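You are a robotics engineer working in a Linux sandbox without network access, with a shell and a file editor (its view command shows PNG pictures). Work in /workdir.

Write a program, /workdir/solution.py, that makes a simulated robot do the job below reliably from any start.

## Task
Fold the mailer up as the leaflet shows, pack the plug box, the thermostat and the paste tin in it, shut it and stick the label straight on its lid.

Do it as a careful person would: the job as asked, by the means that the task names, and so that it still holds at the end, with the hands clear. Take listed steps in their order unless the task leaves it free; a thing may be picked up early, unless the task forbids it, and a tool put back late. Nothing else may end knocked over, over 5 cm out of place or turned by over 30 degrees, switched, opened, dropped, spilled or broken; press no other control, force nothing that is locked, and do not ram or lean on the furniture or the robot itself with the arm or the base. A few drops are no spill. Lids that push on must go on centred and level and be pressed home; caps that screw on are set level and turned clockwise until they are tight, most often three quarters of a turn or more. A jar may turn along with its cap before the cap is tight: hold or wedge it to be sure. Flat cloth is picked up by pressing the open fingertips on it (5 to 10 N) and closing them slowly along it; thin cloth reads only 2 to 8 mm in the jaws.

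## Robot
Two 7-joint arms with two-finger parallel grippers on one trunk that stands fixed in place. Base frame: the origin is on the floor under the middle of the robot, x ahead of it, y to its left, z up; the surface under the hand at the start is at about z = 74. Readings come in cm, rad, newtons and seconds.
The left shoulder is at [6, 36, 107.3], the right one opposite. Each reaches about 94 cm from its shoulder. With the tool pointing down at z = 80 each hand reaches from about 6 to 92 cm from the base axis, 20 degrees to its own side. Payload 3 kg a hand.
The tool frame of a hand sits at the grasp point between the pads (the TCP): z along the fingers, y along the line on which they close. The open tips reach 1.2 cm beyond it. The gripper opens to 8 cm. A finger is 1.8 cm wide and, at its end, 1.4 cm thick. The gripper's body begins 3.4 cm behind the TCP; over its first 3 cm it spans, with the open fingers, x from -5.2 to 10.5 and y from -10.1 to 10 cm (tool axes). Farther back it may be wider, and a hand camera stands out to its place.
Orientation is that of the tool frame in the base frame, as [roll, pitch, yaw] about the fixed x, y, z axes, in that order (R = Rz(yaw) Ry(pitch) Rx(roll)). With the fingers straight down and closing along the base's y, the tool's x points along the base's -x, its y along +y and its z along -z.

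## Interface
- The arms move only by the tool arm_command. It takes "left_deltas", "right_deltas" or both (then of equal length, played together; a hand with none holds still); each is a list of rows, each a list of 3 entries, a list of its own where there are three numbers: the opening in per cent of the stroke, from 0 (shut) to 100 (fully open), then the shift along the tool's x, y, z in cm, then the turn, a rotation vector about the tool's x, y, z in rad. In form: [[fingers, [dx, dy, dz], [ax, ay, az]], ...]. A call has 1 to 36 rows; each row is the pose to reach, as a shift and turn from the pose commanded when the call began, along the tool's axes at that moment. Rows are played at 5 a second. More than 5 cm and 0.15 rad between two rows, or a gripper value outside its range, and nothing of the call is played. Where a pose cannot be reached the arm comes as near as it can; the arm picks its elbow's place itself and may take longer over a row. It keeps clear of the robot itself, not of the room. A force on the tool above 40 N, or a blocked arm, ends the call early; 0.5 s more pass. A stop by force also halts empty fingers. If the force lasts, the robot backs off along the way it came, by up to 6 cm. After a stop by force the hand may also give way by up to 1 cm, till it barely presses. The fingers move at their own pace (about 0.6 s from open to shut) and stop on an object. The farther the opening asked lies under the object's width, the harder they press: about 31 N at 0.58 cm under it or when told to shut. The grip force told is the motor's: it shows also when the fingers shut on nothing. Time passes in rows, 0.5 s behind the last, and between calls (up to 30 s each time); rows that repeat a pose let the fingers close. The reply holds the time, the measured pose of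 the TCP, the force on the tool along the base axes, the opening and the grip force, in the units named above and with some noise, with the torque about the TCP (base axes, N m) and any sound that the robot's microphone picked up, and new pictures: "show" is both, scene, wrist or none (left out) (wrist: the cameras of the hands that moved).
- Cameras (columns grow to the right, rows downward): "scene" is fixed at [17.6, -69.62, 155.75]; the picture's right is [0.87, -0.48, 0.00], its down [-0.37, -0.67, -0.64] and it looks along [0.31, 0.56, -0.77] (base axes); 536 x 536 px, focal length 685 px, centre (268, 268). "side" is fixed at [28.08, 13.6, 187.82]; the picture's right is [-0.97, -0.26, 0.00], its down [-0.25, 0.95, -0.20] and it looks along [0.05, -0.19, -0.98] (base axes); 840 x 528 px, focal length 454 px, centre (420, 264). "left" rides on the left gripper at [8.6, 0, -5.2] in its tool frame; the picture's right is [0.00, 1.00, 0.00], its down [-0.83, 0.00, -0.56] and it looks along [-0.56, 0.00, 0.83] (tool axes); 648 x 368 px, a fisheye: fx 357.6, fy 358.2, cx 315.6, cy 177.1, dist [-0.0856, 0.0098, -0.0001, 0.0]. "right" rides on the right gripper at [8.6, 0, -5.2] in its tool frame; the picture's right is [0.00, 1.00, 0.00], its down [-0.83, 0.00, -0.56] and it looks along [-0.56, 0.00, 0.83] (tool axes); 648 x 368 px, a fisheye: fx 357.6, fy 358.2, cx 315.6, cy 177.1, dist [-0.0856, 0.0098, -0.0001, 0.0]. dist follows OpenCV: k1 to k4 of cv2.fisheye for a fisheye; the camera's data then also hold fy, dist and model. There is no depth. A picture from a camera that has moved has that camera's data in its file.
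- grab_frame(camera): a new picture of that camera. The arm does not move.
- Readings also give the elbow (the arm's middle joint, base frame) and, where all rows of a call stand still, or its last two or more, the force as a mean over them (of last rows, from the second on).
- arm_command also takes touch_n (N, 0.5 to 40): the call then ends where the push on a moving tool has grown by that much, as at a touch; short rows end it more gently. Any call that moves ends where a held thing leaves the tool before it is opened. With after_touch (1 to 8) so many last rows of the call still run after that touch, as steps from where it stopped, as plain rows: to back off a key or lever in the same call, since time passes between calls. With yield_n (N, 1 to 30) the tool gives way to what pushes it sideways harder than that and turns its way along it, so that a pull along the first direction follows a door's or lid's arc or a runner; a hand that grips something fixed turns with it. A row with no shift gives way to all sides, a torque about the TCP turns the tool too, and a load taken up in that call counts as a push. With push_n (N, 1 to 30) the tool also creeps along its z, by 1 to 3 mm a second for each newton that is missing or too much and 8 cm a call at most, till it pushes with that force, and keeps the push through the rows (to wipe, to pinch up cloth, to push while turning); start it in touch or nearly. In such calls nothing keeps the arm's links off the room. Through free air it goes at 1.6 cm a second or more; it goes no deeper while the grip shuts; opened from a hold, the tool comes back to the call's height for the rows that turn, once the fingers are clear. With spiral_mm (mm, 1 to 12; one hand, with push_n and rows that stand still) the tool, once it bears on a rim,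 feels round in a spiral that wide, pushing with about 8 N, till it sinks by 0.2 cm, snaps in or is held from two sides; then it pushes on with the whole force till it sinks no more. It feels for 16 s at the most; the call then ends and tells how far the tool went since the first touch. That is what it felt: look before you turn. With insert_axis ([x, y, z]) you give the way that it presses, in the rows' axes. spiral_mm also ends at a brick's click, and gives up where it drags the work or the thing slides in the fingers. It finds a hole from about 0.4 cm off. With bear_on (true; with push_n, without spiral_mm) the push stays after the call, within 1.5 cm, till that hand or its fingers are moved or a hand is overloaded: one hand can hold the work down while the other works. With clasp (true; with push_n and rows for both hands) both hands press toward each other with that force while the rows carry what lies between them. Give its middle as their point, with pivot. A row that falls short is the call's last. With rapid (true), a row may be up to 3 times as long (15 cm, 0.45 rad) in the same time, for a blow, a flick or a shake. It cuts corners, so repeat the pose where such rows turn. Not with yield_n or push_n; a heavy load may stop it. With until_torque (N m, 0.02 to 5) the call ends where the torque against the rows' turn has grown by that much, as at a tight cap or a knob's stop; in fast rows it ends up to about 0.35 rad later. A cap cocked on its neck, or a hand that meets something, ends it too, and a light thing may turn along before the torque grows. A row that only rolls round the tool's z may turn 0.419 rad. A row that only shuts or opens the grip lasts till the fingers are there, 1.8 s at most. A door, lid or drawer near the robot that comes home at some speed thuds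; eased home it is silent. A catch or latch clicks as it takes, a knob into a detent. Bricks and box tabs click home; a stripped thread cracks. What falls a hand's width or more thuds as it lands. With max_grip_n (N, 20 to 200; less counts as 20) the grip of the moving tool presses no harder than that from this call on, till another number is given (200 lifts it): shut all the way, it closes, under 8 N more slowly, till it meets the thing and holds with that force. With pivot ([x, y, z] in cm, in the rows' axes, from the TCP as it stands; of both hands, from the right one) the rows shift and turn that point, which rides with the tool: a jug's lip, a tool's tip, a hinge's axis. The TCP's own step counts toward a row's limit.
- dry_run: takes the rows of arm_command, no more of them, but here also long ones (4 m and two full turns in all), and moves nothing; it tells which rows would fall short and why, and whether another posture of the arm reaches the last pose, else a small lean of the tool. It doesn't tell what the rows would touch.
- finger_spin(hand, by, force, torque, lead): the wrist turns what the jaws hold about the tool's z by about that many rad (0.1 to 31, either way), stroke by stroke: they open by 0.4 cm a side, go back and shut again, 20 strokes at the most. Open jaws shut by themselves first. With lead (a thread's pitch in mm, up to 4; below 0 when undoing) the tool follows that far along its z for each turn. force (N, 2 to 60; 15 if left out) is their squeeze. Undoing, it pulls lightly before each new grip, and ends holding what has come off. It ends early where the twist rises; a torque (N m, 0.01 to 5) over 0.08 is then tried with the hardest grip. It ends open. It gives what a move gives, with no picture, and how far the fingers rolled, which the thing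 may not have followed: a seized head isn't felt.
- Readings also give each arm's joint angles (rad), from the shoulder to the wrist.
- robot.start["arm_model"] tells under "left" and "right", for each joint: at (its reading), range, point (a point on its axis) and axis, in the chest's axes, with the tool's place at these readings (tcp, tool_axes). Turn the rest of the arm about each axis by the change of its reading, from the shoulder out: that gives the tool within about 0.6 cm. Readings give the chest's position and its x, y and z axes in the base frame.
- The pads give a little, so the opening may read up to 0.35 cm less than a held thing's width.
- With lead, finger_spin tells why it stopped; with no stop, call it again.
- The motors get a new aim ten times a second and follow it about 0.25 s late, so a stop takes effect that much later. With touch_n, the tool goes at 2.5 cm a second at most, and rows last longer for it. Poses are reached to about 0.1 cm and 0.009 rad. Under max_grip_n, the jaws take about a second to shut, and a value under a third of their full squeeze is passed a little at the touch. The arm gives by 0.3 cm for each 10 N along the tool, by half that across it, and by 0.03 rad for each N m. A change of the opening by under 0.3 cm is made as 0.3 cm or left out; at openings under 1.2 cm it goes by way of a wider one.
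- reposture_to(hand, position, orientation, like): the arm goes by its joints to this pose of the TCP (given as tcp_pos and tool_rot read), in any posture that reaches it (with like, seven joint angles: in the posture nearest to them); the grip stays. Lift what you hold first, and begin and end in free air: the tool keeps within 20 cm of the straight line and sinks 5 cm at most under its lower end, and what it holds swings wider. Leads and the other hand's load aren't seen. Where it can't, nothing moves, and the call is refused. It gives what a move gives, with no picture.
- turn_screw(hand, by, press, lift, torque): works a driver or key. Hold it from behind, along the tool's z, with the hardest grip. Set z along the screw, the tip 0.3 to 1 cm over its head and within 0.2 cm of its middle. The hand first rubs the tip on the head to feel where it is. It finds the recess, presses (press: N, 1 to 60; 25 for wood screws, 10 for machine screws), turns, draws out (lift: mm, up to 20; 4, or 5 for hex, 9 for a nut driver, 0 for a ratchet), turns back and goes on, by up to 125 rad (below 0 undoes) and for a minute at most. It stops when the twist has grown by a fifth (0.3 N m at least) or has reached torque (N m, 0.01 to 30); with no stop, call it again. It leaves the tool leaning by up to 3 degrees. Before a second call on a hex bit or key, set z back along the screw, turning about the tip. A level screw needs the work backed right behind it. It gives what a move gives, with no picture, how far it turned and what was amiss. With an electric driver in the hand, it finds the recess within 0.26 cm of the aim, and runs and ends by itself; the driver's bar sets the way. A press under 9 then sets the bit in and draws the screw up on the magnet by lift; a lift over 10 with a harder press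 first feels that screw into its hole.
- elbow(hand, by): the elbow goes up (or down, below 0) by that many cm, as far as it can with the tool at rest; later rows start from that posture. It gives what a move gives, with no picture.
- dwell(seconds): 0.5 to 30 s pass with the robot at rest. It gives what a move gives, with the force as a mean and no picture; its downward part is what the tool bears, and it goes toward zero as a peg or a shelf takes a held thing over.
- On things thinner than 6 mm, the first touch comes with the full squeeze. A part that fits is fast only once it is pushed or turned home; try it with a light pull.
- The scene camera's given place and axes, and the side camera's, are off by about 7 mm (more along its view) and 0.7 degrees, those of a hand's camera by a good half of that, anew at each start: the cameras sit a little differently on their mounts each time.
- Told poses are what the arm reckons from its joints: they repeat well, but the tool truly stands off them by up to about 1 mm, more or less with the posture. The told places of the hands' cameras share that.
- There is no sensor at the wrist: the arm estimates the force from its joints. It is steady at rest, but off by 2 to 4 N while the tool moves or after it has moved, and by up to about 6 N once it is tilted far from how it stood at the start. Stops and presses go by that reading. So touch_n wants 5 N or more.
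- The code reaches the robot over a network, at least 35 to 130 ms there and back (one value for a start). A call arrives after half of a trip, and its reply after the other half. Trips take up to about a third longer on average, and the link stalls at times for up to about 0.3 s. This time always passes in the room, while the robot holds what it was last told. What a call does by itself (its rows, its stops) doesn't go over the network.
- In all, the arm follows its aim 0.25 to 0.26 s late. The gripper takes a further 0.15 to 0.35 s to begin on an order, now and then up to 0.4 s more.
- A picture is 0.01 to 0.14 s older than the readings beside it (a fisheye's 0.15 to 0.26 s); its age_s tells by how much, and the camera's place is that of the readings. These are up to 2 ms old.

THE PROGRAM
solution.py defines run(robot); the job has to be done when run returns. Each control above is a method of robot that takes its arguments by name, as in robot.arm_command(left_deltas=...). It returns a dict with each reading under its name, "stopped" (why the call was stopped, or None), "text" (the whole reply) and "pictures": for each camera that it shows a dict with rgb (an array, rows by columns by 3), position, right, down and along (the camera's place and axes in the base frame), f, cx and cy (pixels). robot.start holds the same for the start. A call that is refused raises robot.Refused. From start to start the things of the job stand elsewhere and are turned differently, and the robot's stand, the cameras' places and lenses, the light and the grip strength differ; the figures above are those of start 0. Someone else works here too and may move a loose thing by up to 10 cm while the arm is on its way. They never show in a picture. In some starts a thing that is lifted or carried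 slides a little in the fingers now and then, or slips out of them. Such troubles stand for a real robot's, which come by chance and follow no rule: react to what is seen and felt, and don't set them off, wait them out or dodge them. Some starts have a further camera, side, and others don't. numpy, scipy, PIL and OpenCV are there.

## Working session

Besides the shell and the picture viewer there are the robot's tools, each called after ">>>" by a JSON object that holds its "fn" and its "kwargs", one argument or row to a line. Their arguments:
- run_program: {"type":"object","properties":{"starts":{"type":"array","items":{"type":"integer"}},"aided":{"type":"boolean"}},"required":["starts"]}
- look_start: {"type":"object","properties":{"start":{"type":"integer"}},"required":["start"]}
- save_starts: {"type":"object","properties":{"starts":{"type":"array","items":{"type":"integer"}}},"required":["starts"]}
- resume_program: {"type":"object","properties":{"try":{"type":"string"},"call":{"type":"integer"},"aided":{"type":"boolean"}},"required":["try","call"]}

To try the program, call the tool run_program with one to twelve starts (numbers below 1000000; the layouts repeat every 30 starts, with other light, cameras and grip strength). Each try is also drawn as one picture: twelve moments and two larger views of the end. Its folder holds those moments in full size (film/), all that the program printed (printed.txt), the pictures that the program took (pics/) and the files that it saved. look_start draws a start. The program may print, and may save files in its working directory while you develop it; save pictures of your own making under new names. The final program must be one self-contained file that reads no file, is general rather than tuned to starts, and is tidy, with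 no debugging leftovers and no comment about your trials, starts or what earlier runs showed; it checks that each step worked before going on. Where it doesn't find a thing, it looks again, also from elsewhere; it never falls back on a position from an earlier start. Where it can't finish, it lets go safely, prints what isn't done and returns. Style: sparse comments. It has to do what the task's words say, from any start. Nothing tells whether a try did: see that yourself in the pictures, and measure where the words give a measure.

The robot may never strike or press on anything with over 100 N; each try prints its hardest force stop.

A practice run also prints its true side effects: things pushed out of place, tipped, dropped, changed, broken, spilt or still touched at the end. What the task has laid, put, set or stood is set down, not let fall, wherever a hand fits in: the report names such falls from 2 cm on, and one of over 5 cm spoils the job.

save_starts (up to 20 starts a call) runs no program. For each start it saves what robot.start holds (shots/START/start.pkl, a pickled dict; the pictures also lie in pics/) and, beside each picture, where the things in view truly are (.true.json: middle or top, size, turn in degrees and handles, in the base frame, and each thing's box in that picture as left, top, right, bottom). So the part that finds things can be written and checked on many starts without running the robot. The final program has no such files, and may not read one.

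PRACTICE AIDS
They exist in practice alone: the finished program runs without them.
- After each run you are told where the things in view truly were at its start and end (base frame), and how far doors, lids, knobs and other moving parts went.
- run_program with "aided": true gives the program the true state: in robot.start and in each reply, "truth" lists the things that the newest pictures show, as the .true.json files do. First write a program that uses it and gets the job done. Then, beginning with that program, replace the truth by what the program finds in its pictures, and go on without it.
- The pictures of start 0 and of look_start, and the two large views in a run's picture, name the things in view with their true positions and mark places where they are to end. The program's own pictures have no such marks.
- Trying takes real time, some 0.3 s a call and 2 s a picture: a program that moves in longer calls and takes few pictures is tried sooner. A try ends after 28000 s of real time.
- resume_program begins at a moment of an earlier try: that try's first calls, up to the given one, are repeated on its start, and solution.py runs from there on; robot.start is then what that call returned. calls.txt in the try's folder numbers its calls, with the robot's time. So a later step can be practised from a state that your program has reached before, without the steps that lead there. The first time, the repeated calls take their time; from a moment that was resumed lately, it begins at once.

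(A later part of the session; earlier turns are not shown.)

>>> {"fn": "run_program", "kwargs": {
  "starts": [30,31,32,33,36,37,38,44],
  "aided": true
}}

```text
start 30: the program crashed; ended at 1254 s after 701 calls; force stops 1, the hardest at 40 N; side effects: none; picture: runs/108_start30/film.png
truly, at the start (base frame, cm): mailer middle [50.2, -6.6, 74.1], turned 32.0 degrees; plug box middle [36.8, 36.4, 74.9], turned -70.0 degrees; mailer inside top [50.0, -6.3, 74.3], turned 32.0 degrees; thermostat middle [53.7, 36.0, 76.2], turned 71.0 degrees; paste tin middle [61.8, 37.9, 75.2], turned -117.0 degrees; label middle [39.9, -37.1, 81.5], turned -61.0 degrees; mailer front wall middle [55.2, -14.6, 74.1], turned to 0.0 degrees (shut 90.0, open 0.0); mailer right front ear middle [65.1, -8.3, 74.1], turned to -0.0 degrees (shut 90.0, open 0.0); mailer left front ear middle [45.2, -20.7, 74.1], turned to -0.0 degrees (shut 90.0, open 0.0); mailer right outer wall middle [60.9, 0.1, 74.1], turned to 0.0 degrees (shut 90.0, open 0.0); mailer right lid wing middle [49.3, 14.9, 74.1], turned to 0.0 degrees (shut 90.0, open 0.0); mailer right wall top middle [63.9, 2.0, 74.1], turned to 0.0 degrees (shut 90.0, open 0.0); mailer right inner wall middle [66.9, 3.8, 74.1], turned to 0.0 degrees (shut 90.0, open 0.0); label feeder middle [42.2, -35.8, 77.7], turned -61.0 degrees; mailer left outer wall middle [39.5, -13.3, 74.1], turned to 0.0 degrees (shut 90.0, open 0.0); mailer right back ear middle [55.2, 7.5, 74.1], turned to 0.0 degrees (shut 90.0, open 0.0)
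truly, at the end (base frame, cm): label middle [39.9, -37.1, 81.5], turned -61.0 degrees; label feeder middle [42.2, -35.8, 77.7], turned -61.0 degrees; mailer right wall top middle [46.7, 2.5, 80.6], turned to 90.8 degrees (shut 90.0, open 0.0); mailer right outer wall middle [46.8, 2.2, 77.4], turned to 89.6 degrees (shut 90.0, open 0.0); mailer right inner wall middle [46.7, 2.9, 77.4], turned to 88.5 degrees (shut 90.0, open 0.0); mailer right lid wing middle [46.8, 3.3, 78.0], turned to 89.1 degrees (shut 90.0, open 0.0)
truly, parts that move: mailer front wall turns from 90 (shut) to 0 (open) degrees: 0 at the start, 0 to 134.9 on the way, 89.3 at the end; mailer right front ear turns from 90 (shut) to 0 (open) degrees: -0 at the start, -1.2 to 143.4 on the way, 89.5 at the end; mailer left front ear turns from 90 (shut) to 0 (open) degrees: -0 at the start, -1.2 to 142.5 on the way, 90 at the end; mailer right outer wall turns from 90 (shut) to 0 (open) degrees: 0 at the start, -0.2 to 90.4 on the way, 89.6 at the end; mailer right lid wing turns from 90 (shut) to 0 (open) degrees: 0 at the start, -0.1 to 148.1 on the way, 89.1 at the end; mailer right wall top turns from 90 (shut) to 0 (open) degrees: 0 at the start, 0 to 98 on the way, 90.8 at the end; mailer right inner wall turns from 90 (shut) to 0 (open) degrees: 0 at the start, 0 to 99.6 on the way, 88.5 at the end; mailer left outer wall turns from 90 (shut) to 0 (open) degrees: 0 at the start, 0 to 90.4 on the way, 89.6 at the end
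FAILED the left arm cannot reach there ['stick', 'take_label', 'reach_label', 'travel']
Traceback (most recent call last):
  File "solution.py", line 2090, in run
    J.survey(); J.fold_up(); J.fill(); J.shut(); J.stick()
                                                 ~~~~~~~^^
  File "solution.py", line 1929, in stick
    self.lay_label(*self.take_label())
                    ~~~~~~~~~~~~~~~^^
  File "solution.py", line 1813, in take_label
    hand, ways = self.reach_label()
                 ~~~~~~~~~~~~~~~~^^
  File "solution.py", line 1805, in reach_label
    self.rig.travel(hand, poses, 95, ways.under[0][1], spread=True)
    ~~~~~~~~~~~~~~~^^^^^^^^^^^^^^^^^^^^^^^^^^^^^^^^^^^^^^^^^^^^^^^^
  File "solution.py", line 557, in travel
    raise Failed(f'the {hand} arm cannot reach there')
<run_path>.Failed: the left arm cannot reach there

During handling of the above exception, another exception occurred:

Traceback (most recent call last):
  File "solution.py", line 2093, in run
    say('FAILED', str(e)[:150], [f.name for f in __import__('traceback').extract_tb(e.__traceback__)][1:]); VERBOSE.append(1); J.note('end')
                                                                                                                               ~~~~~~^^^^^^^
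  File "solution.py", line 2038, in _note
    return report(self.rig, tag, need)
  File "solution.py", line 2010, in report
    T = truth(rig, cams, need); B = true_box(T); f = true_folds(T); KNOWN.update(f)
                                    ~~~~~~~~^^^
  File "solution.py", line 2001, in true_box
    m = T['mailer']; yaw = m['yaw']; v = 0
        ~^^^^^^^^^^
KeyError: 'mailer'

start 31: the program ran to its end; ended at 1026 s after 574 calls; force stops 4, the hardest at 45 N; side effects: order box lid is still touched; order box right side is still touched; order box right roll is still touched; order box flap is still touched; picture: runs/108_start31/film.png
truly, at the start (base frame, cm): mailer middle [48.1, 6.6, 74.1], turned -126.0 degrees; plug box middle [42.7, 36.3, 74.9], turned -67.0 degrees; mailer inside top [48.4, 6.4, 74.3], turned -126.0 degrees; thermostat middle [59.2, 41.5, 76.2], turned -114.0 degrees; paste tin middle [65.4, 30.3, 75.2], turned -70.0 degrees; label middle [48.5, -37.0, 81.5], turned -78.0 degrees; mailer right back ear middle [48.8, -8.3, 74.1], turned to 0.0 degrees (shut 90.0, open 0.0); mailer right outer wall middle [40.8, -3.6, 74.1], turned to 0.0 degrees (shut 90.0, open 0.0); mailer right wall top middle [38.7, -6.5, 74.1], turned to 0.0 degrees (shut 90.0, open 0.0); mailer back wall middle [55.8, 1.1, 74.1], turned to -0.0 degrees (shut 90.0, open 0.0); mailer right lid wing middle [57.1, -12.9, 74.1], turned to 0.0 degrees (shut 90.0, open 0.0); mailer right inner wall middle [36.6, -9.4, 74.1], turned to 0.0 degrees (shut 90.0, open 0.0); mailer lid middle [63.3, -4.3, 74.1], turned to -0.0 degrees (shut 90.0, open 0.0); mailer right front ear middle [33.7, 2.5, 74.1], turned to -0.0 degrees (shut 90.0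, open 0.0); mailer front wall middle [40.5, 12.1, 74.1], turned to 0.0 degrees (shut 90.0, open 0.0); mailer left back ear middle [62.5, 10.7, 74.1], turned to 0.0 degrees (shut 90.0, open 0.0)
truly, at the end (base frame, cm): mailer middle [50.2, 9.2, 74.1], turned -91.0 degrees; plug box middle [50.8, 12.6, 75.2], turned -2.0 degrees; mailer inside top [50.6, 9.2, 74.3], turned -91.0 degrees; thermostat middle [47.7, 7.9, 76.5], turned -116.0 degrees; paste tin middle [52.6, 6.3, 75.5], turned -72.0 degrees; label middle [48.5, -37.0, 81.5], turned -78.0 degrees; mailer tuck flap middle [48.2, 9.2, 88.5], turned to 107.3 degrees (shut 90.0, open 0.0); mailer lid middle [53.3, 9.1, 85.7], turned to 32.9 degrees (shut 90.0, open 0.0); mailer right wall top middle [50.1, 0.2, 80.6], turned to 90.6 degrees (shut 90.0, open 0.0); mailer left lid wing middle [51.4, 17.5, 84.5], turned to 88.1 degrees (shut 90.0, open 0.0); mailer right outer wall middle [50.0, -0.1, 77.4], turned to 90.2 degrees (shut 90.0, open 0.0); mailer right inner wall middle [50.1, 0.6, 77.4], turned to 88.8 degrees (shut 90.0, open 0.0); mailer right lid wing middle [51.0, 0.9, 84.5], turned to 88.8 degrees (shut 90.0, open 0.0); mailer left wall top middle [50.4, 18.2, 80.7], turned to 90.0 degrees (shut 90.0, open 0.0); mailer front wall middle [44.1, 9.3, 77.4], turned to 90.3 degrees (shut 90.0, open 0.0); mailer left inner wall middle [50.4, 17.8, 77.4], turned to 89.3 degrees (shut 90.0, open 0.0)
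truly, parts that move: mailer right back ear turns from 90 (shut) to 0 (open) degrees: 0 at the start, 0 to 140.3 on the way, 89.5 at the end; mailer right outer wall turns from 90 (shut) to 0 (open) degrees: 0 at the start, -0.2 to 90.4 on the way, 90.2 at the end; mailer right wall top turns from 90 (shut) to 0 (open) degrees: 0 at the start, 0 to 98.1 on the way, 90.6 at the end; mailer back wall turns from 90 (shut) to 0 (open) degrees: -0 at the start, -0 to 89.8 on the way, 89.3 at the end; mailer right lid wing turns from 90 (shut) to 0 (open) degrees: 0 at the start, 0 to 150.2 on the way, 88.8 at the end; mailer right inner wall turns from 90 (shut) to 0 (open) degrees: 0 at the start, 0 to 100.7 on the way, 88.8 at the end; mailer lid turns from 90 (shut) to 0 (open) degrees: -0 at the start, -29.1 to 38.4 on the way, 32.9 at the end; mailer right front ear turns from 90 (shut) to 0 (open) degrees: -0 at the start, -0.2 to 145.5 on the way, 89.5 at the end
FAILED stopped in row 6 (left hand): the force on the tool passed its limit at 45 N (the readings are from after the stop); the commanded pose is now the mea ['shut', 'tuck_in', 'go', '_heard', 'play', '_heard', 'play', '_heard', 'play', '_heard', 'play']

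start 32: the program ran to its end; ended at 512 s after 301 calls; force stops 0; side effects: order box front is still touched; picture: runs/108_start32/film.png
truly, at the start (base frame, cm): mailer middle [62.6, 11.7, 74.1], turned 85.0 degrees; plug box middle [47.5, 53.0, 74.9], turned -22.0 degrees; mailer inside top [62.2, 11.7, 74.3], turned 85.0 degrees; thermostat middle [52.0, 32.0, 76.2], turned -85.0 degrees; paste tin middle [42.0, 33.6, 75.2], turned -35.0 degrees; label middle [47.5, -23.5, 81.5], turned -109.0 degrees; mailer left lid wing middle [43.1, 2.6, 74.1], turned to 0.0 degrees (shut 90.0, open 0.0); mailer left back ear middle [52.4, 0.7, 74.1], turned to 0.0 degrees (shut 90.0, open 0.0); label feeder middle [49.9, -24.4, 77.7], turned -109.0 degrees; mailer right lid wing middle [44.8, 23.8, 74.1], turned to 0.0 degrees (shut 90.0, open 0.0); mailer right back ear middle [54.3, 24.1, 74.1], turned to 0.0 degrees (shut 90.0, open 0.0); mailer lid middle [44.0, 13.2, 74.1], turned to -0.0 degrees (shut 90.0, open 0.0); mailer left inner wall middle [61.0, -8.0, 74.1], turned to 0.0 degrees (shut 90.0, open 0.0); mailer tuck flap middle [35.2, 13.9, 74.1], turned to -0.0 degrees (shut 90.0, open 0.0); mailer left wall top middle [61.3, -4.5, 74.1], turned to 0.0 degrees (shut 90.0, open 0.0); mailer left outer wall middle [61.6, -0.9, 74.1], turned to 0.0 degrees (shut 90.0, open 0.0)
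truly, at the end (base frame, cm): mailer middle [49.7, 22.1, 74.2], turned -91.0 degrees; plug box middle [47.2, 65.0, 74.9], turned 0.0 degrees; mailer inside top [50.1, 22.1, 74.3], turned -91.0 degrees; thermostat middle [64.1, 65.0, 76.2], turned -85.0 degrees; paste tin middle [57.2, 65.0, 75.2], turned -35.0 degrees; label middle [47.5, -23.5, 81.5], turned -109.0 degrees; mailer left front ear middle [46.3, 31.4, 77.3], turned to 83.0 degrees (shut 90.0, open 0.0); mailer front wall middle [43.5, 22.1, 77.4], turned to 89.3 degrees (shut 90.0, open 0.0); mailer left outer wall middle [49.8, 34.4, 75.6], turned to 25.3 degrees (shut 90.0, open 0.0); mailer left wall top middle [49.8, 37.6, 77.1], turned to 1.3 degrees (shut 90.0, open 0.0); mailer left inner wall middle [49.9, 40.7, 78.7], turned to 1.3 degrees (shut 90.0, open 0.0); mailer left back ear middle [59.1, 31.5, 76.9], turned to 79.8 degrees (shut 90.0, open 0.0); mailer right front ear middle [43.4, 10.4, 77.3], turned to -1.0 degrees (shut 90.0, open 0.0); mailer back wall middle [59.1, 22.0, 74.2], turned to 0.0 degrees (shut 90.0, open 0.0); mailer right outer wall middle [49.6, 9.5, 74.2], turned to 0.3 degrees (shut 90.0, open 0.0); mailer right wall top middle [49.6, 5.9, 74.2], turned to 0.3 degrees (shut 90.0, open 0.0)
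truly, parts that move: mailer left lid wing turns from 90 (shut) to 0 (open) degrees: 0 at the start, 0 to 0.8 on the way, 0.8 at the end; mailer left back ear turns from 90 (shut) to 0 (open) degrees: 0 at the start, 0 to 137.8 on the way, 79.8 at the end; mailer right lid wing turns from 90 (shut) to 0 (open) degrees: 0 at the start, 0 to 0.2 on the way, 0.2 at the end; mailer right back ear turns from 90 (shut) to 0 (open) degrees: 0 at the start, 0 to 0.4 on the way, 0.4 at the end; mailer lid turns from 90 (shut) to 0 (open) degrees: -0 at the start, -0 to -0 on the way, -0 at the end; mailer left inner wall turns from 90 (shut) to 0 (open) degrees: 0 at the start, 0 to 7.7 on the way, 1.3 at the end; mailer tuck flap turns from 90 (shut) to 0 (open) degrees: -0 at the start, -0 to 0.1 on the way, 0.1 at the end; mailer left wall top turns from 90 (shut) to 0 (open) degrees: 0 at the start, 0 to 8.5 on the way, 1.3 at the end
FAILED the right arm cannot reach there ['fold_up', 'fold', 'fold_front_ear', 'travel']

start 33: the program ran to its end; ended at 1380 s after 758 calls; force stops 0; side effects: none; picture: runs/108_start33/film.png
truly, at the start (base frame, cm): mailer middle [52.7, 0.7, 74.1], turned 9.0 degrees; plug box middle [54.3, 43.4, 74.9], turned -24.0 degrees; mailer inside top [52.7, 1.1, 74.3], turned 9.0 degrees; thermostat middle [61.4, 26.5, 76.2], turned 38.0 degrees; paste tin middle [41.7, 37.3, 75.2], turned -172.0 degrees; label middle [47.3, -29.0, 81.5], turned -81.0 degrees; mailer tuck flap middle [48.5, 27.9, 74.2], turned to -0.0 degrees (shut 90.0, open 0.0); mailer left front ear middle [42.5, -10.3, 74.1], turned to -0.0 degrees (shut 90.0, open 0.0); mailer left outer wall middle [40.3, -1.3, 74.1], turned to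 0.0 degrees (shut 90.0, open 0.0); mailer right lid wing middle [60.3, 20.8, 74.2], turned to 0.0 degrees (shut 90.0, open 0.0); mailer left wall top middle [36.7, -1.8, 74.1], turned to 0.0 degrees (shut 90.0, open 0.0); mailer left inner wall middle [33.2, -2.4, 74.1], turned to 0.0 degrees (shut 90.0, open 0.0); mailer lid middle [49.9, 19.1, 74.2], turned to 0.0 degrees (shut 90.0, open 0.0); mailer front wall middle [54.2, -8.6, 74.1], turned to 0.0 degrees (shut 90.0, open 0.0); mailer left back ear middle [39.7, 8.0, 74.1], turned to 0.0 degrees (shut 90.0, open 0.0); label feeder middle [49.9, -28.6, 77.7], turned -81.0 degrees
truly, at the end (base frame, cm): label middle [46.2, 14.5, 80.6], turned -91.0 degrees; mailer left wall top middle [46.6, 25.5, 80.7], turned to 90.3 degrees (shut 90.0, open 0.0); label feeder middle [49.8, -28.6, 77.7], turned -81.0 degrees; mailer left outer wall middle [46.6, 25.8, 77.4], turned to 89.6 degrees (shut 90.0, open 0.0); mailer left lid wing middle [46.7, 24.7, 78.0], turned to 89.1 degrees (shut 90.0, open 0.0); mailer left inner wall middle [46.6, 25.1, 77.4], turned to 89.1 degrees (shut 90.0, open 0.0); mailer lid middle [46.7, 16.4, 80.4], turned to 91.5 degrees (shut 90.0, open 0.0); mailer front wall middle [40.4, 16.4, 77.4], turned to 89.4 degrees (shut 90.0, open 0.0); mailer back wall middle [52.7, 16.4, 77.4], turned to 90.6 degrees (shut 90.0, open 0.0); mailer right wall top middle [46.6, 7.4, 80.6], turned to 90.4 degrees (shut 90.0, open 0.0)
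truly, parts that move: mailer tuck flap turns from 90 (shut) to 0 (open) degrees: -0 at the start, -0 to 119.6 on the way, 88.1 at the end; mailer left front ear turns from 90 (shut) to 0 (open) degrees: -0 at the start, -6.6 to 142.7 on the way, 89.9 at the end; mailer left outer wall turns from 90 (shut) to 0 (open) degrees: 0 at the start, 0 to 90.4 on the way, 89.6 at the end; mailer right lid wing turns from 90 (shut) to 0 (open) degrees: 0 at the start, 0 to 148.7 on the way, 89.1 at the end; mailer left wall top turns from 90 (shut) to 0 (open) degrees: 0 at the start, 0 to 98.2 on the way, 90.3 at the end; mailer left inner wall turns from 90 (shut) to 0 (open) degrees: 0 at the start, 0 to 105.9 on the way, 89.1 at the end; mailer lid turns from 90 (shut) to 0 (open) degrees: 0 at the start, -34.3 to 91.5 on the way, 91.5 at the end; mailer front wall turns from 90 (shut) to 0 (open) degrees: 0 at the start, 0 to 138.1 on the way, 89.4 at the end

start 36: the program ran to its end; ended at 1177 s after 684 calls; force stops 11, the hardest at 45 N; side effects: none; picture: runs/108_start36/film.png
truly, at the start (base frame, cm): mailer middle [52.1, -1.3, 74.1], turned -69.0 degrees; plug box middle [51.3, 26.0, 74.9], turned 0.0 degrees; mailer inside top [52.5, -1.2, 74.3], turned -69.0 degrees; thermostat middle [57.8, 35.5, 76.2], turned 90.0 degrees; paste tin middle [71.4, 20.9, 75.2], turned 77.0 degrees; label middle [61.7, -37.2, 81.5], turned -96.0 degrees; mailer right front ear middle [47.6, -15.6, 74.1], turned to -0.0 degrees (shut 90.0, open 0.0); mailer right wall top middle [57.9, -16.4, 74.1], turned to 0.0 degrees (shut 90.0, open 0.0); mailer right outer wall middle [56.6, -13.1, 74.1], turned to 0.0 degrees (shut 90.0, open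 0.0); mailer right inner wall middle [59.1, -19.7, 74.1], turned to 0.0 degrees (shut 90.0, open 0.0); mailer left inner wall middle [45.1, 17.1, 74.1], turned to 0.0 degrees (shut 90.0, open 0.0); mailer right back ear middle [64.9, -9.0, 74.1], turned to 0.0 degrees (shut 90.0, open 0.0); mailer front wall middle [43.3, -4.7, 74.1], turned to 0.0 degrees (shut 90.0, open 0.0); mailer left wall top middle [46.3, 13.8, 74.1], turned to 0.0 degrees (shut 90.0, open 0.0); label feeder middle [64.3, -37.5, 77.7], turned -96.0 degrees; mailer left outer wall middle [47.6, 10.5, 74.1], turned to 0.0 degrees (shut 90.0, open 0.0)
truly, at the end (base frame, cm): mailer middle [63.3, 3.5, 74.1], turned -105.0 degrees; plug box middle [64.3, 6.6, 75.2], turned -17.0 degrees; thermostat middle [59.8, 2.7, 76.5], turned 74.0 degrees; paste tin middle [63.9, 0.0, 75.5], turned 60.0 degrees; label middle [61.7, -37.2, 81.5], turned -96.0 degrees; mailer tuck flap middle [57.8, 5.0, 89.7], turned to -2.4 degrees (shut 90.0, open 0.0); mailer left lid wing middle [65.2, 11.5, 82.4], turned to 89.0 degrees (shut 90.0, open 0.0); mailer left wall top middle [65.7, 12.2, 80.7], turned to 88.2 degrees (shut 90.0, open 0.0); mailer lid middle [64.5, 3.2, 84.3], turned to 51.9 degrees (shut 90.0, open 0.0); mailer left outer wall middle [65.8, 12.5, 77.4], turned to 89.6 degrees (shut 90.0, open 0.0); mailer left inner wall middle [65.6, 11.8, 77.5], turned to 91.2 degrees (shut 90.0, open 0.0); mailer front wall middle [57.4, 5.1, 77.4], turned to 90.2 degrees (shut 90.0, open 0.0); mailer right lid wing middle [60.9, -4.4, 82.4], turned to 88.2 degrees (shut 90.0, open 0.0); mailer right wall top middle [60.9, -5.2, 80.7], turned to 88.3 degrees (shut 90.0, open 0.0); mailer right inner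 wall middle [61.0, -4.8, 77.5], turned to 91.0 degrees (shut 90.0, open 0.0); mailer right outer wall middle [60.8, -5.5, 77.4], turned to 89.6 degrees (shut 90.0, open 0.0)
truly, parts that move: mailer right front ear turns from 90 (shut) to 0 (open) degrees: -0 at the start, -1.9 to 143.2 on the way, 89.5 at the end; mailer right wall top turns from 90 (shut) to 0 (open) degrees: 0 at the start, 0 to 97.7 on the way, 88.3 at the end; mailer right outer wall turns from 90 (shut) to 0 (open) degrees: 0 at the start, 0 to 90.4 on the way, 89.6 at the end; mailer right inner wall turns from 90 (shut) to 0 (open) degrees: 0 at the start, 0 to 109.8 on the way, 91 at the end; mailer left inner wall turns from 90 (shut) to 0 (open) degrees: 0 at the start, 0 to 108 on the way, 91.2 at the end; mailer right back ear turns from 90 (shut) to 0 (open) degrees: 0 at the start, 0 to 140.6 on the way, 89.5 at the end; mailer front wall turns from 90 (shut) to 0 (open) degrees: 0 at the start, 0 to 135.3 on the way, 90.2 at the end; mailer left wall top turns from 90 (shut) to 0 (open) degrees: 0 at the start, 0 to 98.2 on the way, 88.2 at the end
FAILED the lid does not stay shut ['shut']

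start 37: the program ran to its end; ended at 1038 s after 565 calls; force stops 5, the hardest at 49 N; side effects: order box lid is still touched; order box flap is still touched; order box right side is still touched; order box right roll is still touched; picture: runs/108_start37/film.png
truly, at the start (base frame, cm): mailer middle [51.9, -0.3, 74.1], turned -131.0 degrees; plug box middle [53.1, 24.4, 74.9], turned -5.0 degrees; mailer inside top [52.2, -0.6, 74.3], turned -131.0 degrees; thermostat middle [41.6, 19.3, 76.2], turned -84.0 degrees; paste tin middle [75.7, 26.8, 75.2], turned -151.0 degrees; label middle [47.0, -32.3, 81.5], turned -105.0 degrees; mailer back wall middle [59.0, -6.5, 74.1], turned to -0.0 degrees (shut 90.0, open 0.0); mailer right back ear middle [51.2, -15.3, 74.1], turned to 0.0 degrees (shut 90.0, open 0.0); mailer right lid wing middle [59.1, -20.6, 74.1], turned to 0.0 degrees (shut 90.0, open 0.0); mailer lid middle [66.0, -12.6, 74.1], turned to -0.0 degrees (shut 90.0, open 0.0); mailer left front ear middle [52.7, 14.6, 74.1], turned to -0.0 degrees (shut 90.0, open 0.0); mailer right outer wall middle [43.6, -9.8, 74.1], turned to 0.0 degrees (shut 90.0, open 0.0); label feeder middle [49.5, -33.0, 77.7], turned -105.0 degrees; mailer right wall top middle [41.3, -12.5, 74.1], turned to 0.0 degrees (shut 90.0, open 0.0); mailer tuck flap middle [72.7, -18.4, 74.1], turned to -0.0 degrees (shut 90.0, open 0.0); mailer left lid wing middle [73.0, -4.6, 74.1], turned to 0.0 degrees (shut 90.0, open 0.0)
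truly, at the end (base frame, cm): mailer middle [52.7, 13.1, 74.1], turned -90.0 degrees; plug box middle [53.1, 16.3, 75.2], turned 0.0 degrees; thermostat middle [49.8, 11.6, 76.5], turned -82.0 degrees; paste tin middle [54.5, 10.2, 75.5], turned -151.0 degrees; label middle [47.0, -32.3, 81.5], turned -105.0 degrees; mailer tuck flap middle [48.3, 13.1, 86.8], turned to 91.0 degrees (shut 90.0, open 0.0); mailer lid middle [54.6, 13.0, 84.8], turned to 46.2 degrees (shut 90.0, open 0.0); mailer left lid wing middle [52.9, 21.3, 83.1], turned to 88.9 degrees (shut 90.0, open 0.0); mailer right wall top middle [52.7, 4.1, 80.6], turned to 90.4 degrees (shut 90.0, open 0.0); mailer right lid wing middle [52.8, 4.8, 83.1], turned to 89.8 degrees (shut 90.0, open 0.0); mailer left wall top middle [52.7, 22.1, 80.7], turned to 90.0 degrees (shut 90.0, open 0.0); mailer right outer wall middle [52.7, 3.7, 77.4], turned to 90.4 degrees (shut 90.0, open 0.0); mailer right inner wall middle [52.7, 4.5, 77.4], turned to 88.9 degrees (shut 90.0, open 0.0); mailer front wall middle [46.5, 13.1, 77.4], turned to 89.7 degrees (shut 90.0, open 0.0); mailer left inner wall middle [52.7, 21.7, 77.4], turned to 89.3 degrees (shut 90.0, open 0.0); mailer left outer wall middle [52.7, 22.4, 77.4], turned to 89.6 degrees (shut 90.0, open 0.0)
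truly, parts that move: mailer back wall turns from 90 (shut) to 0 (open) degrees: -0 at the start, -0 to 90.6 on the way, 89.2 at the end; mailer right back ear turns from 90 (shut) to 0 (open) degrees: 0 at the start, 0 to 140.7 on the way, 89.5 at the end; mailer right lid wing turns from 90 (shut) to 0 (open) degrees: 0 at the start, -0.2 to 151.8 on the way, 89.8 at the end; mailer lid turns from 90 (shut) to 0 (open) degrees: -0 at the start, -26.9 to 46.9 on the way, 46.2 at the end; mailer left front ear turns from 90 (shut) to 0 (open) degrees: -0 at the start, -1.6 to 141.1 on the way, 90 at the end; mailer right outer wall turns from 90 (shut) to 0 (open) degrees: 0 at the start, -0.2 to 90.4 on the way, 90.4 at the end; mailer right wall top turns from 90 (shut) to 0 (open) degrees: 0 at the start, 0 to 97.8 on the way, 90.4 at the end; mailer tuck flap turns from 90 (shut) to 0 (open) degrees: -0 at the start, -0.3 to 120.8 on the way, 91 at the end
FAILED stopped in row 5 (left hand): the force on the tool passed its limit at 48 N (the readings are from after the stop); the commanded pose is now the mea ['shut', 'tuck_in', 'go', '_heard', 'play', '_heard', 'play', '_heard', 'play', '_heard', 'play']

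start 38: the program ran to its end; ended at 1041 s after 574 calls; force stops 7, the hardest at 48 N; side effects: order box lid is still touched; order box right roll is still touched; order box flap is still touched; picture: runs/108_start38/film.png
truly, at the start (base frame, cm): mailer middle [52.4, -4.0, 74.1], turned -73.0 degrees; plug box middle [42.9, 34.1, 74.9], turned -153.0 degrees; mailer inside top [52.8, -3.9, 74.3], turned -73.0 degrees; thermostat middle [39.9, 24.9, 76.2], turned -169.0 degrees; paste tin middle [61.6, 30.3, 75.2], turned -59.0 degrees; label middle [64.3, -35.7, 81.5], turned -112.0 degrees; mailer right wall top middle [57.2, -19.5, 74.1], turned to 0.0 degrees (shut 90.0, open 0.0); mailer right inner wall middle [58.2, -22.8, 74.1], turned to 0.0 degrees (shut 90.0, open 0.0); mailer right back ear middle [64.7, -12.5, 74.1], turned to 0.0 degrees (shut 90.0, open 0.0); mailer right outer wall middle [56.1, -16.0, 74.1], turned to 0.0 degrees (shut 90.0, open 0.0); label feeder middle [66.7, -36.7, 77.7], turned -112.0 degrees; mailer right lid wing middle [73.4, -8.6, 74.1], turned to 0.0 degrees (shut 90.0, open 0.0); mailer right front ear middle [47.0, -17.9, 74.1], turned to -0.0 degrees (shut 90.0, open 0.0); mailer back wall middle [61.4, -1.2, 74.1], turned to -0.0 degrees (shut 90.0, open 0.0); mailer lid middle [70.2, 1.5, 74.1], turned to -0.0 degrees (shut 90.0, open 0.0); mailer front wall middle [43.5, -6.8, 74.1], turned to 0.0 degrees (shut 90.0, open 0.0)
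truly, at the end (base frame, cm): mailer middle [51.9, 6.6, 74.1], turned -90.0 degrees; plug box middle [52.3, 9.8, 75.2], turned 180.0 degrees; mailer inside top [52.3, 6.5, 74.3], turned -90.0 degrees; thermostat middle [49.1, 5.1, 76.5], turned -172.0 degrees; paste tin middle [53.6, 3.5, 75.5], turned -61.0 degrees; label middle [64.3, -35.7, 81.5], turned -112.0 degrees; mailer tuck flap middle [47.0, 6.6, 88.8], turned to 60.2 degrees (shut 90.0, open 0.0); mailer lid middle [53.9, 6.5, 85.0], turned to 42.1 degrees (shut 90.0, open 0.0); mailer left lid wing middle [52.1, 14.8, 83.5], turned to 88.8 degrees (shut 90.0, open 0.0); mailer right wall top middle [51.8, -2.5, 80.6], turned to 90.8 degrees (shut 90.0, open 0.0); mailer right outer wall middle [51.8, -2.8, 77.4], turned to 89.6 degrees (shut 90.0, open 0.0); mailer right lid wing middle [52.0, -1.7, 83.5], turned to 88.1 degrees (shut 90.0, open 0.0); mailer right inner wall middle [51.8, -2.1, 77.4], turned to 88.6 degrees (shut 90.0, open 0.0); mailer left wall top middle [51.9, 15.6, 80.7], turned to 89.4 degrees (shut 90.0, open 0.0); mailer front wall middle [45.7, 6.6, 77.4], turned to 89.7 degrees (shut 90.0, open 0.0); mailer left inner wall middle [51.9, 15.2, 77.5], turned to 90.0 degrees (shut 90.0, open 0.0)
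truly, parts that move: mailer right wall top turns from 90 (shut) to 0 (open) degrees: 0 at the start, 0 to 98.1 on the way, 90.8 at the end; mailer right inner wall turns from 90 (shut) to 0 (open) degrees: 0 at the start, 0 to 98.7 on the way, 88.6 at the end; mailer right back ear turns from 90 (shut) to 0 (open) degrees: 0 at the start, 0 to 138.4 on the way, 89.5 at the end; mailer right outer wall turns from 90 (shut) to 0 (open) degrees: 0 at the start, 0 to 90.4 on the way, 89.6 at the end; mailer right lid wing turns from 90 (shut) to 0 (open) degrees: 0 at the start, 0 to 148.9 on the way, 88.1 at the end; mailer right front ear turns from 90 (shut) to 0 (open) degrees: -0 at the start, -2.9 to 142.8 on the way, 89.5 at the end; mailer back wall turns from 90 (shut) to 0 (open) degrees: -0 at the start, -0.1 to 90.2 on the way, 89.3 at the end; mailer lid turns from 90 (shut) to 0 (open) degrees: -0 at the start, -29.7 to 52.4 on the way, 42.1 at the end
FAILED stopped in row 6 (left hand): the force on the tool passed its limit at 48 N (the readings are from after the stop); the commanded pose is now the mea ['shut', 'tuck_in', 'go', '_heard', 'play', '_heard', 'play', '_heard', 'play', '_heard', 'play']

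start 44: the program ran to its end; ended at 1041 s after 578 calls; force stops 5, the hardest at 51 N; side effects: order box lid is still touched; order box flap is still touched; order box right side is still touched; order box right roll is still touched; picture: runs/108_start44/film.png
truly, at the start (base frame, cm): mailer middle [51.5, 17.2, 74.1], turned -80.0 degrees; plug box middle [44.7, 52.4, 74.9], turned -94.0 degrees; mailer inside top [51.9, 17.3, 74.3], turned -80.0 degrees; thermostat middle [54.1, 49.8, 76.2], turned 6.0 degrees; paste tin middle [66.9, 38.1, 75.2], turned 41.0 degrees; label middle [47.5, -24.0, 81.5], turned -126.0 degrees; mailer left inner wall middle [48.2, 36.6, 74.1], turned to 0.0 degrees (shut 90.0, open 0.0); mailer left wall top middle [48.8, 33.2, 74.1], turned to 0.0 degrees (shut 90.0, open 0.0); mailer right back ear middle [62.6, 7.2, 74.1], turned to 0.0 degrees (shut 90.0, open 0.0); mailer left front ear middle [40.4, 27.2, 74.1], turned to -0.0 degrees (shut 90.0, open 0.0); mailer right inner wall middle [54.7, -2.2, 74.1], turned to 0.0 degrees (shut 90.0, open 0.0); mailer right wall top middle [54.2, 1.2, 74.1], turned to 0.0 degrees (shut 90.0, open 0.0); mailer right outer wall middle [53.6, 4.8, 74.1], turned to 0.0 degrees (shut 90.0, open 0.0); mailer left outer wall middle [49.4, 29.6, 74.1], turned to 0.0 degrees (shut 90.0, open 0.0); mailer right lid wing middle [71.7, 9.8, 74.1], turned to 0.0 degrees (shut 90.0, open 0.0); mailer back wall middle [60.8, 18.8, 74.1], turned to -0.0 degrees (shut 90.0, open 0.0)
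truly, at the end (base frame, cm): mailer middle [52.2, 21.9, 74.1], turned -90.0 degrees; plug box middle [52.5, 25.1, 75.2], turned -180.0 degrees; mailer inside top [52.6, 21.9, 74.3], turned -90.0 degrees; thermostat middle [49.5, 20.3, 76.5], turned 7.0 degrees; paste tin middle [54.1, 19.0, 75.5], turned 40.0 degrees; label middle [47.5, -24.0, 81.5], turned -126.0 degrees; mailer tuck flap middle [48.6, 21.9, 87.5], turned to 93.2 degrees (shut 90.0, open 0.0); mailer lid middle [54.6, 21.9, 85.1], turned to 44.0 degrees (shut 90.0, open 0.0); mailer left lid wing middle [52.8, 30.2, 83.6], turned to 88.2 degrees (shut 90.0, open 0.0); mailer right wall top middle [52.3, 12.9, 80.6], turned to 90.5 degrees (shut 90.0, open 0.0); mailer right outer wall middle [52.3, 12.6, 77.4], turned to 90.4 degrees (shut 90.0, open 0.0); mailer right inner wall middle [52.3, 13.3, 77.4], turned to 88.9 degrees (shut 90.0, open 0.0); mailer right lid wing middle [52.8, 13.6, 83.6], turned to 88.7 degrees (shut 90.0, open 0.0); mailer left wall top middle [52.2, 30.9, 80.6], turned to 91.0 degrees (shut 90.0, open 0.0); mailer front wall middle [46.1, 21.8, 77.4], turned to 90.0 degrees (shut 90.0, open 0.0); mailer left inner wall middle [52.2, 30.5, 77.4], turned to 88.3 degrees (shut 90.0, open 0.0)
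truly, parts that move: mailer left inner wall turns from 90 (shut) to 0 (open) degrees: 0 at the start, 0 to 100.6 on the way, 88.3 at the end; mailer left wall top turns from 90 (shut) to 0 (open) degrees: 0 at the start, 0 to 97.4 on the way, 91 at the end; mailer right back ear turns from 90 (shut) to 0 (open) degrees: 0 at the start, 0 to 140.4 on the way, 89.5 at the end; mailer left front ear turns from 90 (shut) to 0 (open) degrees: -0 at the start, -5.1 to 143.8 on the way, 89.6 at the end; mailer right inner wall turns from 90 (shut) to 0 (open) degrees: 0 at the start, 0 to 101.2 on the way, 88.9 at the end; mailer right wall top turns from 90 (shut) to 0 (open) degrees: 0 at the start, 0 to 97.9 on the way, 90.5 at the end; mailer right outer wall turns from 90 (shut) to 0 (open) degrees: 0 at the start, 0 to 90.4 on the way, 90.4 at the end; mailer left outer wall turns from 90 (shut) to 0 (open) degrees: 0 at the start, 0 to 90.4 on the way, 89.6 at the end
FAILED stopped in row 5 (left hand): the force on the tool passed its limit at 51 N (the readings are from after the stop); the commanded pose is now the mea ['shut', 'tuck_in', 'go', '_heard', 'play', '_heard', 'play', '_heard', 'play', '_heard', 'play']
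```

```bash
cd /workdir; for n in 30 31 33 36 37 38 44; do echo "== $n"; awk '/seen left wing/{p=1} p' runs/108_start$n/trace.txt | cut -c1-200 | head -24; done
```

```text
== 30
  seen left wing 88 true 89
L20: box [46.1 11.5] -87.1 z-0.05 t0 |   moved -0.0 0.1 0.5 err -0.00 -0.06 0.6 share 0.99 fold_tuck
over: box [46.2 11.5] -87.1 z-0.05 t0 |back=86 lid=-26 tuck=121 | l [-4.6  10.8  13.66] F[ 0 -1  4] w7.96 | r [  8.81 -10.65   3.44] F[ 4  0 25] w2.31
L21: box [46.2 11.5] -87.1 z-0.05 t0 |lid=-11 tuck=62   moved -0.0 -0.2 0.6 err -0.06 -0.01 0.4 share 0.96 fold
  seen tuck 64 true 62
L22: box [46.2 11.5] -87.1 z-0.05 t0 |   moved -0.1 -0.0 0.4 err -0.07 0.01 0.3 share 0.99 tuck_in
42: box [46.2 11.6] -87.1 z-0.05 t0 |lid=38 tuck=62 LW=89 RW=88 | l [-2.43 -4.15 14.59] F[-2  2  4] w7.98 | r [10.21 -7.55  7.52] F[ 4 -4 20] w7.96
56: box [46.6 11.5] -87.7 z-0.05 t0 |lid=42 tuck=94 | l [-2.53 -2.01 12.19] F[-6 -3 24] w7.49 | r [10.19 -7.6   7.5 ] F[ 3  0 20] w8.01
68: box [46.6 11.5] -88.3 z-0.05 t0 |lid=65 tuck=104 | l [-2.49 -2.18  9.22] F[ 0 -1  8] w7.90 | r [10.29 -7.44  7.46] F[ 3  3 19] w8.01
down: box [46.5 11.6] -87.1 z-0.05 t0 |lid=85 tuck=94 | l [-2.42 -3.34  8.37] F[0 0 5] w7.88 | r [10.22 -7.57  7.46] F[ 3  1 20] w8.01
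L23: box [46.4 11.6] -87.7 z-0.05 t0 |back=91   moved 0.0 -0.2 0.9 err 0.02 -0.06 -0.2 share 1.00 see_lid
  seen lid 90 true 85
>> lid seen 90
pressed: box [46.4 11.5] -87.7 z-0.05 t0 |lid=92 tuck=88 | l [-0.01 -3.52  7.63] F[-1 -2 13] w0.00
L24: box [46.4 11.5] -87.7 z-0.05 t0 |   moved -0.1 -0.1 -0.2 err -0.09 -0.01 -0.2 share 0.99 see_lid
  seen lid 90 true 92
>> lid seen 90
>> grips left [1.3  0.93 1.95]
  route reach_label l 0.7 
== 31
  seen left wing 88 true 88
L20: box [50.8  9.1] -91.1 z-0.05 t0 |   moved -0.0 -0.1 -0.2 err -0.13 -0.08 0.2 share 1.00 fold_tuck
over: box [50.8  9.1] -91.1 z-0.05 t0 |lid=-29 tuck=124 | l [-4.56 11.12 13.32] F[ 2 -2  6] w7.96 | r [  8.68 -10.88   3.42] F[ 4 -2 25] w2.38
L21: box [50.8  9.1] -91.1 z-0.05 t0 |lid=-12 tuck=64   moved -0.1 -0.1 0.2 err -0.20 0.03 -0.1 share 0.99 fold
  seen tuck 64 true 64
L22: box [50.8  9.1] -91.1 z-0.05 t0 |   moved -0.2 0.0 -0.1 err -0.20 0.05 -0.2 share 0.99 tuck_in
42: box [50.9  9.1] -91.1 z-0.05 t0 |lid=38 tuck=64 LW=88 RW=89 | l [-2.74 -4.11 14.59] F[1 2 4] w8.00 | r [ 9.85 -7.73  7.65] F[ 3 -4 20] w7.92
56: box [51.1  9.1] -91.1 z-0.05 t0 |lid=38 tuck=99 | l [-2.71 -1.8  12.44] F[-6 -3 29] w7.10 | r [ 9.9  -7.72  7.61] F[ 2 -1 19] w8.00
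JOLT None run/shut/tuck_in
JOLT None run/shut/tuck_in
JOLT None run/shut/tuck_in
STOP stopped in row 6 (left hand): the force on the tool passed its limit at 45 N (the readings are from  run/shut/tuck_in
STOP stopped in row 6 (left hand): the force on the tool passed its limit at 45 N (the readings are from  run/shut/tuck_in
STOP stopped in row 6 (left hand): the force on the tool passed its limit at 45 N (the readings are from  run/shut/tuck_in
STOP stopped in row 6 (left hand): the force on the tool passed its limit at 45 N (the readings are from  run/shut/tuck_in
end: box [50.2  9.2] -91.1 z-0.05 t0 |front=90 lid=34 tuck=107 | l [-2.53 -0.93 12.98] F[-1 -2 14] w6.47 | r [ 9.89 -6.37  7.25] F[ 3 -1  4] w7.96
== 33
  seen left wing 88 true 88
L20: box [46.4 16.2] -90.6 z-0.05 t0 |   moved 0.2 0.1 -0.0 err 0.10 0.13 0.3 share 0.99 fold_tuck
over: box [46.5 16.3] -90.6 z-0.05 t0 |lid=-34 tuck=120 | l [-4.38 11.01 13.7 ] F[ 1 -3  3] w7.98 | r [  8.96 -10.69   3.37] F[ 5 -2 26] w2.55
L21: box [46.5 16.3] -90.6 z-0.05 t0 |lid=-14 tuck=62   moved 0.2 0.0 0.3 err 0.12 0.16 0.1 share 0.99 fold
  seen tuck 54 true 62
L22: box [46.5 16.3] -90.6 z-0.05 t0 |   moved 0.1 0.2 0.1 err 0.10 0.18 0.2 share 0.98 tuck_in
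42: box [46.5 16.3] -90.6 z-0.05 t0 |lid=37 tuck=62 LW=88 RW=88 | l [-2.35 -3.92 14.63] F[2 1 2] w8.01 | r [10.19 -7.39  7.45] F[ 2 -5 20] w7.96
JOLT None run/shut/tuck_in
56: box [46.5 16.4] -90.6 z-0.05 t0 |lid=51 tuck=119 | l [-2.25 -1.6  10.98] F[ 1 -3  4] w5.90 | r [10.32 -7.25  7.41] F[ 3 -4 20] w7.98
68: box [46.5 16.4] -90.6 z-0.05 t0 |lid=64 tuck=112 | l [-2.28 -1.5   9.1 ] F[ 1 -5  8] w7.70 | r [10.32 -7.23  7.4 ] F[ 3 -3 21] w7.98
down: box [46.5 16.4] -90.0 z-0.05 t0 |lid=86 tuck=93 | l [-2.3  -2.82  8.24] F[2 0 2] w8.01 | r [10.24 -7.34  7.41] F[ 3 -2 19] w7.98
L23: box [46.5 16.4] -90.0 z-0.05 t0 |   moved 0.2 0.2 -0.4 err 0.04 0.11 -0.1 share 0.99 see_lid
  seen lid 90 true 86
>> lid seen 90
pressed: box [46.5 16.4] -90.0 z-0.05 t0 |lid=92 tuck=88 | l [ 0.04 -3.3   7.69] F[-2 -2 11] w0.00
L24: box [46.5 16.4] -90.0 z-0.05 t0 |   moved 0.0 0.1 -0.1 err 0.04 0.09 -0.3 share 0.99 see_lid
  seen lid 90 true 92
>> lid seen 90
>> grips left [2.58 1.16 1.93 1.04]
hard [-0.02  0.53  2.  ] yaw -0.5 tilt 17 [0.  4.1] 7.98 0.05
above [-0.06  3.46 10.9 ] yaw 0.3 tilt 75 [ 5.4 16.4] 7.98 0.05
free [-0.14 -0.55 -0.2 ] yaw -0.7 tilt 2 [-0.4  0. ] 0.0 2.03
  route rest l 0.7 F
L25 [46.65 16.43] -89.90459058017045 0.8791208791208791
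== 36
  seen left wing 88 true 89
L20: box [53.4  5.5] -91.1 z-0.05 t0 |   moved 0.1 0.1 -0.2 err 0.04 0.17 0.1 share 1.00 fold_tuck
over: box [53.5  5.5] -91.1 z-0.05 t0 |lid=-26 tuck=120 | l [-4.43 11.11 13.66] F[-1 -1  6] w8.00 | r [  8.8  -10.64   3.44] F[ 4 -2 25] w2.43
L21: box [53.5  5.5] -91.1 z-0.05 t0 |lid=-11 tuck=62   moved 0.0 0.1 0.1 err -0.00 0.23 -0.1 share 0.99 fold
  seen tuck 66 true 62
L22: box [53.5  5.5] -91.1 z-0.05 t0 |   moved -0.0 0.2 -0.1 err -0.02 0.28 -0.1 share 0.99 tuck_in
42: box [53.6  5.5] -91.1 z-0.05 t0 |lid=37 tuck=62 LW=89 RW=88 | l [-2.51 -3.87 14.57] F[-1  2  2] w8.00 | r [10.06 -7.4   7.55] F[ 3 -2 19] w7.93
JOLT None run/shut/tuck_in
JOLT None run/shut/tuck_in
56: box [58.1  4.4] -99.7 z-0.05 t0 |lid=72 tuck=7 | l [-2.56 -6.74 10.96] F[ 0 -4  3] w5.78 | r [10.66 -9.38  7.17] F[ 3 -4 20] w7.95
68: box [58.1  4.4] -99.7 z-0.05 t0 |lid=81 tuck=9 | l [-2.58 -6.73  9.  ] F[ 0 -5  4] w7.74 | r [10.65 -9.33  7.19] F[ 3 -3 20] w7.96
down: box [58.   4.5] -99.2 z-0.05 t0 |lid=88 tuck=-13 | l [-2.38 -7.77  8.24] F[ 0 -3  3] w8.00 | r [10.64 -9.31  7.18] F[ 3 -3 20] w7.96
L23: box [58.   4.5] -99.7 z-0.05 t0 |lid=51 tuck=11   moved -0.3 -4.3 8.5 err -0.09 0.12 -0.0 share 0.75 see_lid
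  seen lid 54 true 51
>> lid seen 54
L24: box [58.1  4.7] -99.7 z-0.05 t0 |   moved 0.1 0.1 -0.0 err 0.02 0.05 -0.4 share 0.83 tuck_in
42: box [58.1  4.7] -99.7 z-0.05 t0 |lid=51 tuck=15 LW=89 RW=89 | l [-2.49 -4.87 13.72] F[-1 -1  0] w8.00 | r [10.22 -7.58  7.48] F[ 3 -3 20] w7.93
56: box [58.2  4.7] -99.8 z-0.05 t0 |lid=47 tuck=59 | l [-2.46 -1.67 12.34] F[-7 -9 27] w7.06 | r [10.23 -7.62  7.51] F[ 3 -2 20] w7.95
JOLT None run/shut/tuck_in
JOLT None run/shut/tuck_in
68: box [59.1  4.5] -101.5 z-0.05 t0 |lid=56 tuck=53 | l [-2.45 -2.31 10.89] F[-9 -7 34] w8.03 | r [10.33 -7.89  7.2 ] F[ 1 -3 21] w7.95
JOLT None run/shut/tuck_in
JOLT None run/shut/tuck_in
JOLT None run/shut/tuck_in
== 37
  seen left wing 88 true 89
L20: box [51.2 13.2] -89.4 z-0.05 t0 |   moved -0.1 0.1 -0.1 err -0.09 0.03 0.1 share 0.99 fold_tuck
over: box [51.3 13.2] -89.4 z-0.05 t0 |back=86 lid=-27 tuck=121 | l [-4.57 10.88 13.64] F[-1 -1  5] w7.99 | r [  8.65 -10.71   3.41] F[ 3 -1 24] w2.29
L21: box [51.3 13.2] -89.4 z-0.05 t0 |lid=-11 tuck=62   moved -0.1 -0.1 0.1 err -0.16 0.12 -0.1 share 0.99 fold
  seen tuck 64 true 62
L22: box [51.3 13.2] -89.4 z-0.05 t0 |   moved -0.2 0.1 -0.1 err -0.17 0.11 -0.1 share 1.00 tuck_in
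42: box [51.3 13.2] -89.4 z-0.05 t0 |lid=38 tuck=62 LW=89 RW=90 | l [-2.68 -3.97 14.59] F[1 2 4] w8.01 | r [ 9.97 -7.49  7.59] F[ 1 -2 19] w7.92
56: box [51.7 13.2] -90.0 z-0.05 t0 |lid=46 tuck=92 | l [-2.63 -1.93 11.93] F[-6 -4 28] w7.72 | r [10.1  -7.52  7.56] F[ 0  3 19] w8.01
JOLT None run/shut/tuck_in
JOLT None run/shut/tuck_in
JOLT None run/shut/tuck_in
STOP stopped in row 5 (left hand): the force on the tool passed its limit at 48 N (the readings are from  run/shut/tuck_in
STOP stopped in row 5 (left hand): the force on the tool passed its limit at 48 N (the readings are from  run/shut/tuck_in
STOP stopped in row 5 (left hand): the force on the tool passed its limit at 48 N (the readings are from  run/shut/tuck_in
STOP stopped in row 5 (left hand): the force on the tool passed its limit at 48 N (the readings are from  run/shut/tuck_in
end: box [52.7 13.1] -90.0 z-0.05 t0 |front=90 | l [-2.54 -2.59 11.37] F[ 0 -2  7] w7.79 | r [ 9.98 -7.95  7.25] F[0 2 3] w7.99
== 38
  seen left wing 88 true 89
L20: box [51.   6.1] -91.1 z-0.05 t0 |   moved 0.2 0.1 -0.3 err 0.12 0.04 0.1 share 0.99 fold_tuck
over: box [51.   6.1] -91.1 z-0.05 t0 |lid=-30 tuck=120 | l [-4.33 11.1  13.69] F[ 1 -5  3] w8.00 | r [  8.9  -10.72   3.41] F[ 1 -2 25] w2.56
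L21: box [51.   6.1] -91.1 z-0.05 t0 |lid=-12 tuck=62   moved 0.1 0.0 0.1 err 0.05 0.20 -0.1 share 1.00 fold
  seen tuck 60 true 62
L22: box [51.   6.1] -91.1 z-0.05 t0 |   moved 0.0 0.2 -0.1 err 0.08 0.19 -0.1 share 0.99 tuck_in
42: box [51.1  6.1] -91.1 z-0.05 t0 |lid=38 tuck=62 LW=89 RW=88 | l [-2.45 -4.   14.64] F[ 0 -1  2] w8.00 | r [10.11 -7.48  7.57] F[ 0 -5 20] w7.90
56: box [51.5  6. ] -91.7 z-0.05 t0 |lid=42 tuck=93 | l [-2.49 -1.99 12.1 ] F[-5 -6 22] w7.58 | r [10.17 -7.58  7.54] F[ 0  2 19] w8.00
JOLT None run/shut/tuck_in
JOLT None run/shut/tuck_in
68: box [52.5  6. ] -92.9 z-0.05 t0 |lid=52 tuck=60 | l [-2.26 -2.78 10.86] F[-5 -6 33] w8.02 | r [10.32 -8.11  7.27] F[ 0 -6 19] w7.92
JOLT None run/shut/tuck_in
JOLT None run/shut/tuck_in
JOLT None run/shut/tuck_in
STOP stopped in row 6 (left hand): the force on the tool passed its limit at 48 N (the readings are from  run/shut/tuck_in
STOP stopped in row 6 (left hand): the force on the tool passed its limit at 48 N (the readings are from  run/shut/tuck_in
STOP stopped in row 6 (left hand): the force on the tool passed its limit at 48 N (the readings are from  run/shut/tuck_in
STOP stopped in row 6 (left hand): the force on the tool passed its limit at 48 N (the readings are from  run/shut/tuck_in
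end: box [51.9  6.6] -90.6 z0.05 t0 |front=90 lid=42 | l [-1.83 -2.27 11.98] F[ 1 -2  4] w7.98 | r [10.42 -7.54  6.82] F[-2 -1 -1] w7.97
== 44
  seen left wing 88 true 88
L20: box [51.4 21.7] -89.4 z-0.05 t0 |   moved 0.2 0.0 -0.3 err 0.08 0.14 0.2 share 1.00 fold_tuck
over: box [51.5 21.8] -89.4 z-0.05 t0 |lid=-32 tuck=120 | l [-4.33 10.96 13.71] F[-1 -1  2] w7.97 | r [  8.89 -10.84   3.42] F[ 2 -2 25] w2.41
L21: box [51.5 21.8] -89.4 z-0.05 t0 |lid=-13 tuck=62   moved 0.2 0.0 0.2 err 0.10 0.18 -0.1 share 0.99 fold
  seen tuck 56 true 62
L22: box [51.5 21.8] -89.4 z-0.05 t0 |   moved 0.1 0.2 -0.1 err 0.06 0.18 -0.2 share 0.99 tuck_in
42: box [51.5 21.8] -89.4 z-0.05 t0 |lid=38 tuck=62 LW=88 RW=88 | l [-2.45 -3.91 14.56] F[0 3 1] w8.00 | r [10.14 -7.45  7.49] F[ 2 -2 19] w7.95
56: box [51.7 21.8] -90.0 z-0.05 t0 |lid=42 tuck=96 | l [-2.44 -1.52 12.39] F[-10  -5  32] w7.25 | r [10.2  -7.41  7.48] F[ 2  0 19] w8.00
JOLT None run/shut/tuck_in
JOLT None run/shut/tuck_in
JOLT None run/shut/tuck_in
STOP stopped in row 5 (left hand): the force on the tool passed its limit at 51 N (the readings are from  run/shut/tuck_in
STOP stopped in row 5 (left hand): the force on the tool passed its limit at 51 N (the readings are from  run/shut/tuck_in
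STOP stopped in row 5 (left hand): the force on the tool passed its limit at 51 N (the readings are from  run/shut/tuck_in
STOP stopped in row 5 (left hand): the force on the tool passed its limit at 51 N (the readings are from  run/shut/tuck_in
end: box [52.2 21.9] -89.4 z-0.05 t0 |front=90 lid=44 | l [-2.29 -1.89 11.93] F[ 0 -1 12] w7.48 | r [10.11 -7.53  7.18] F[1 0 3] w8.00
```

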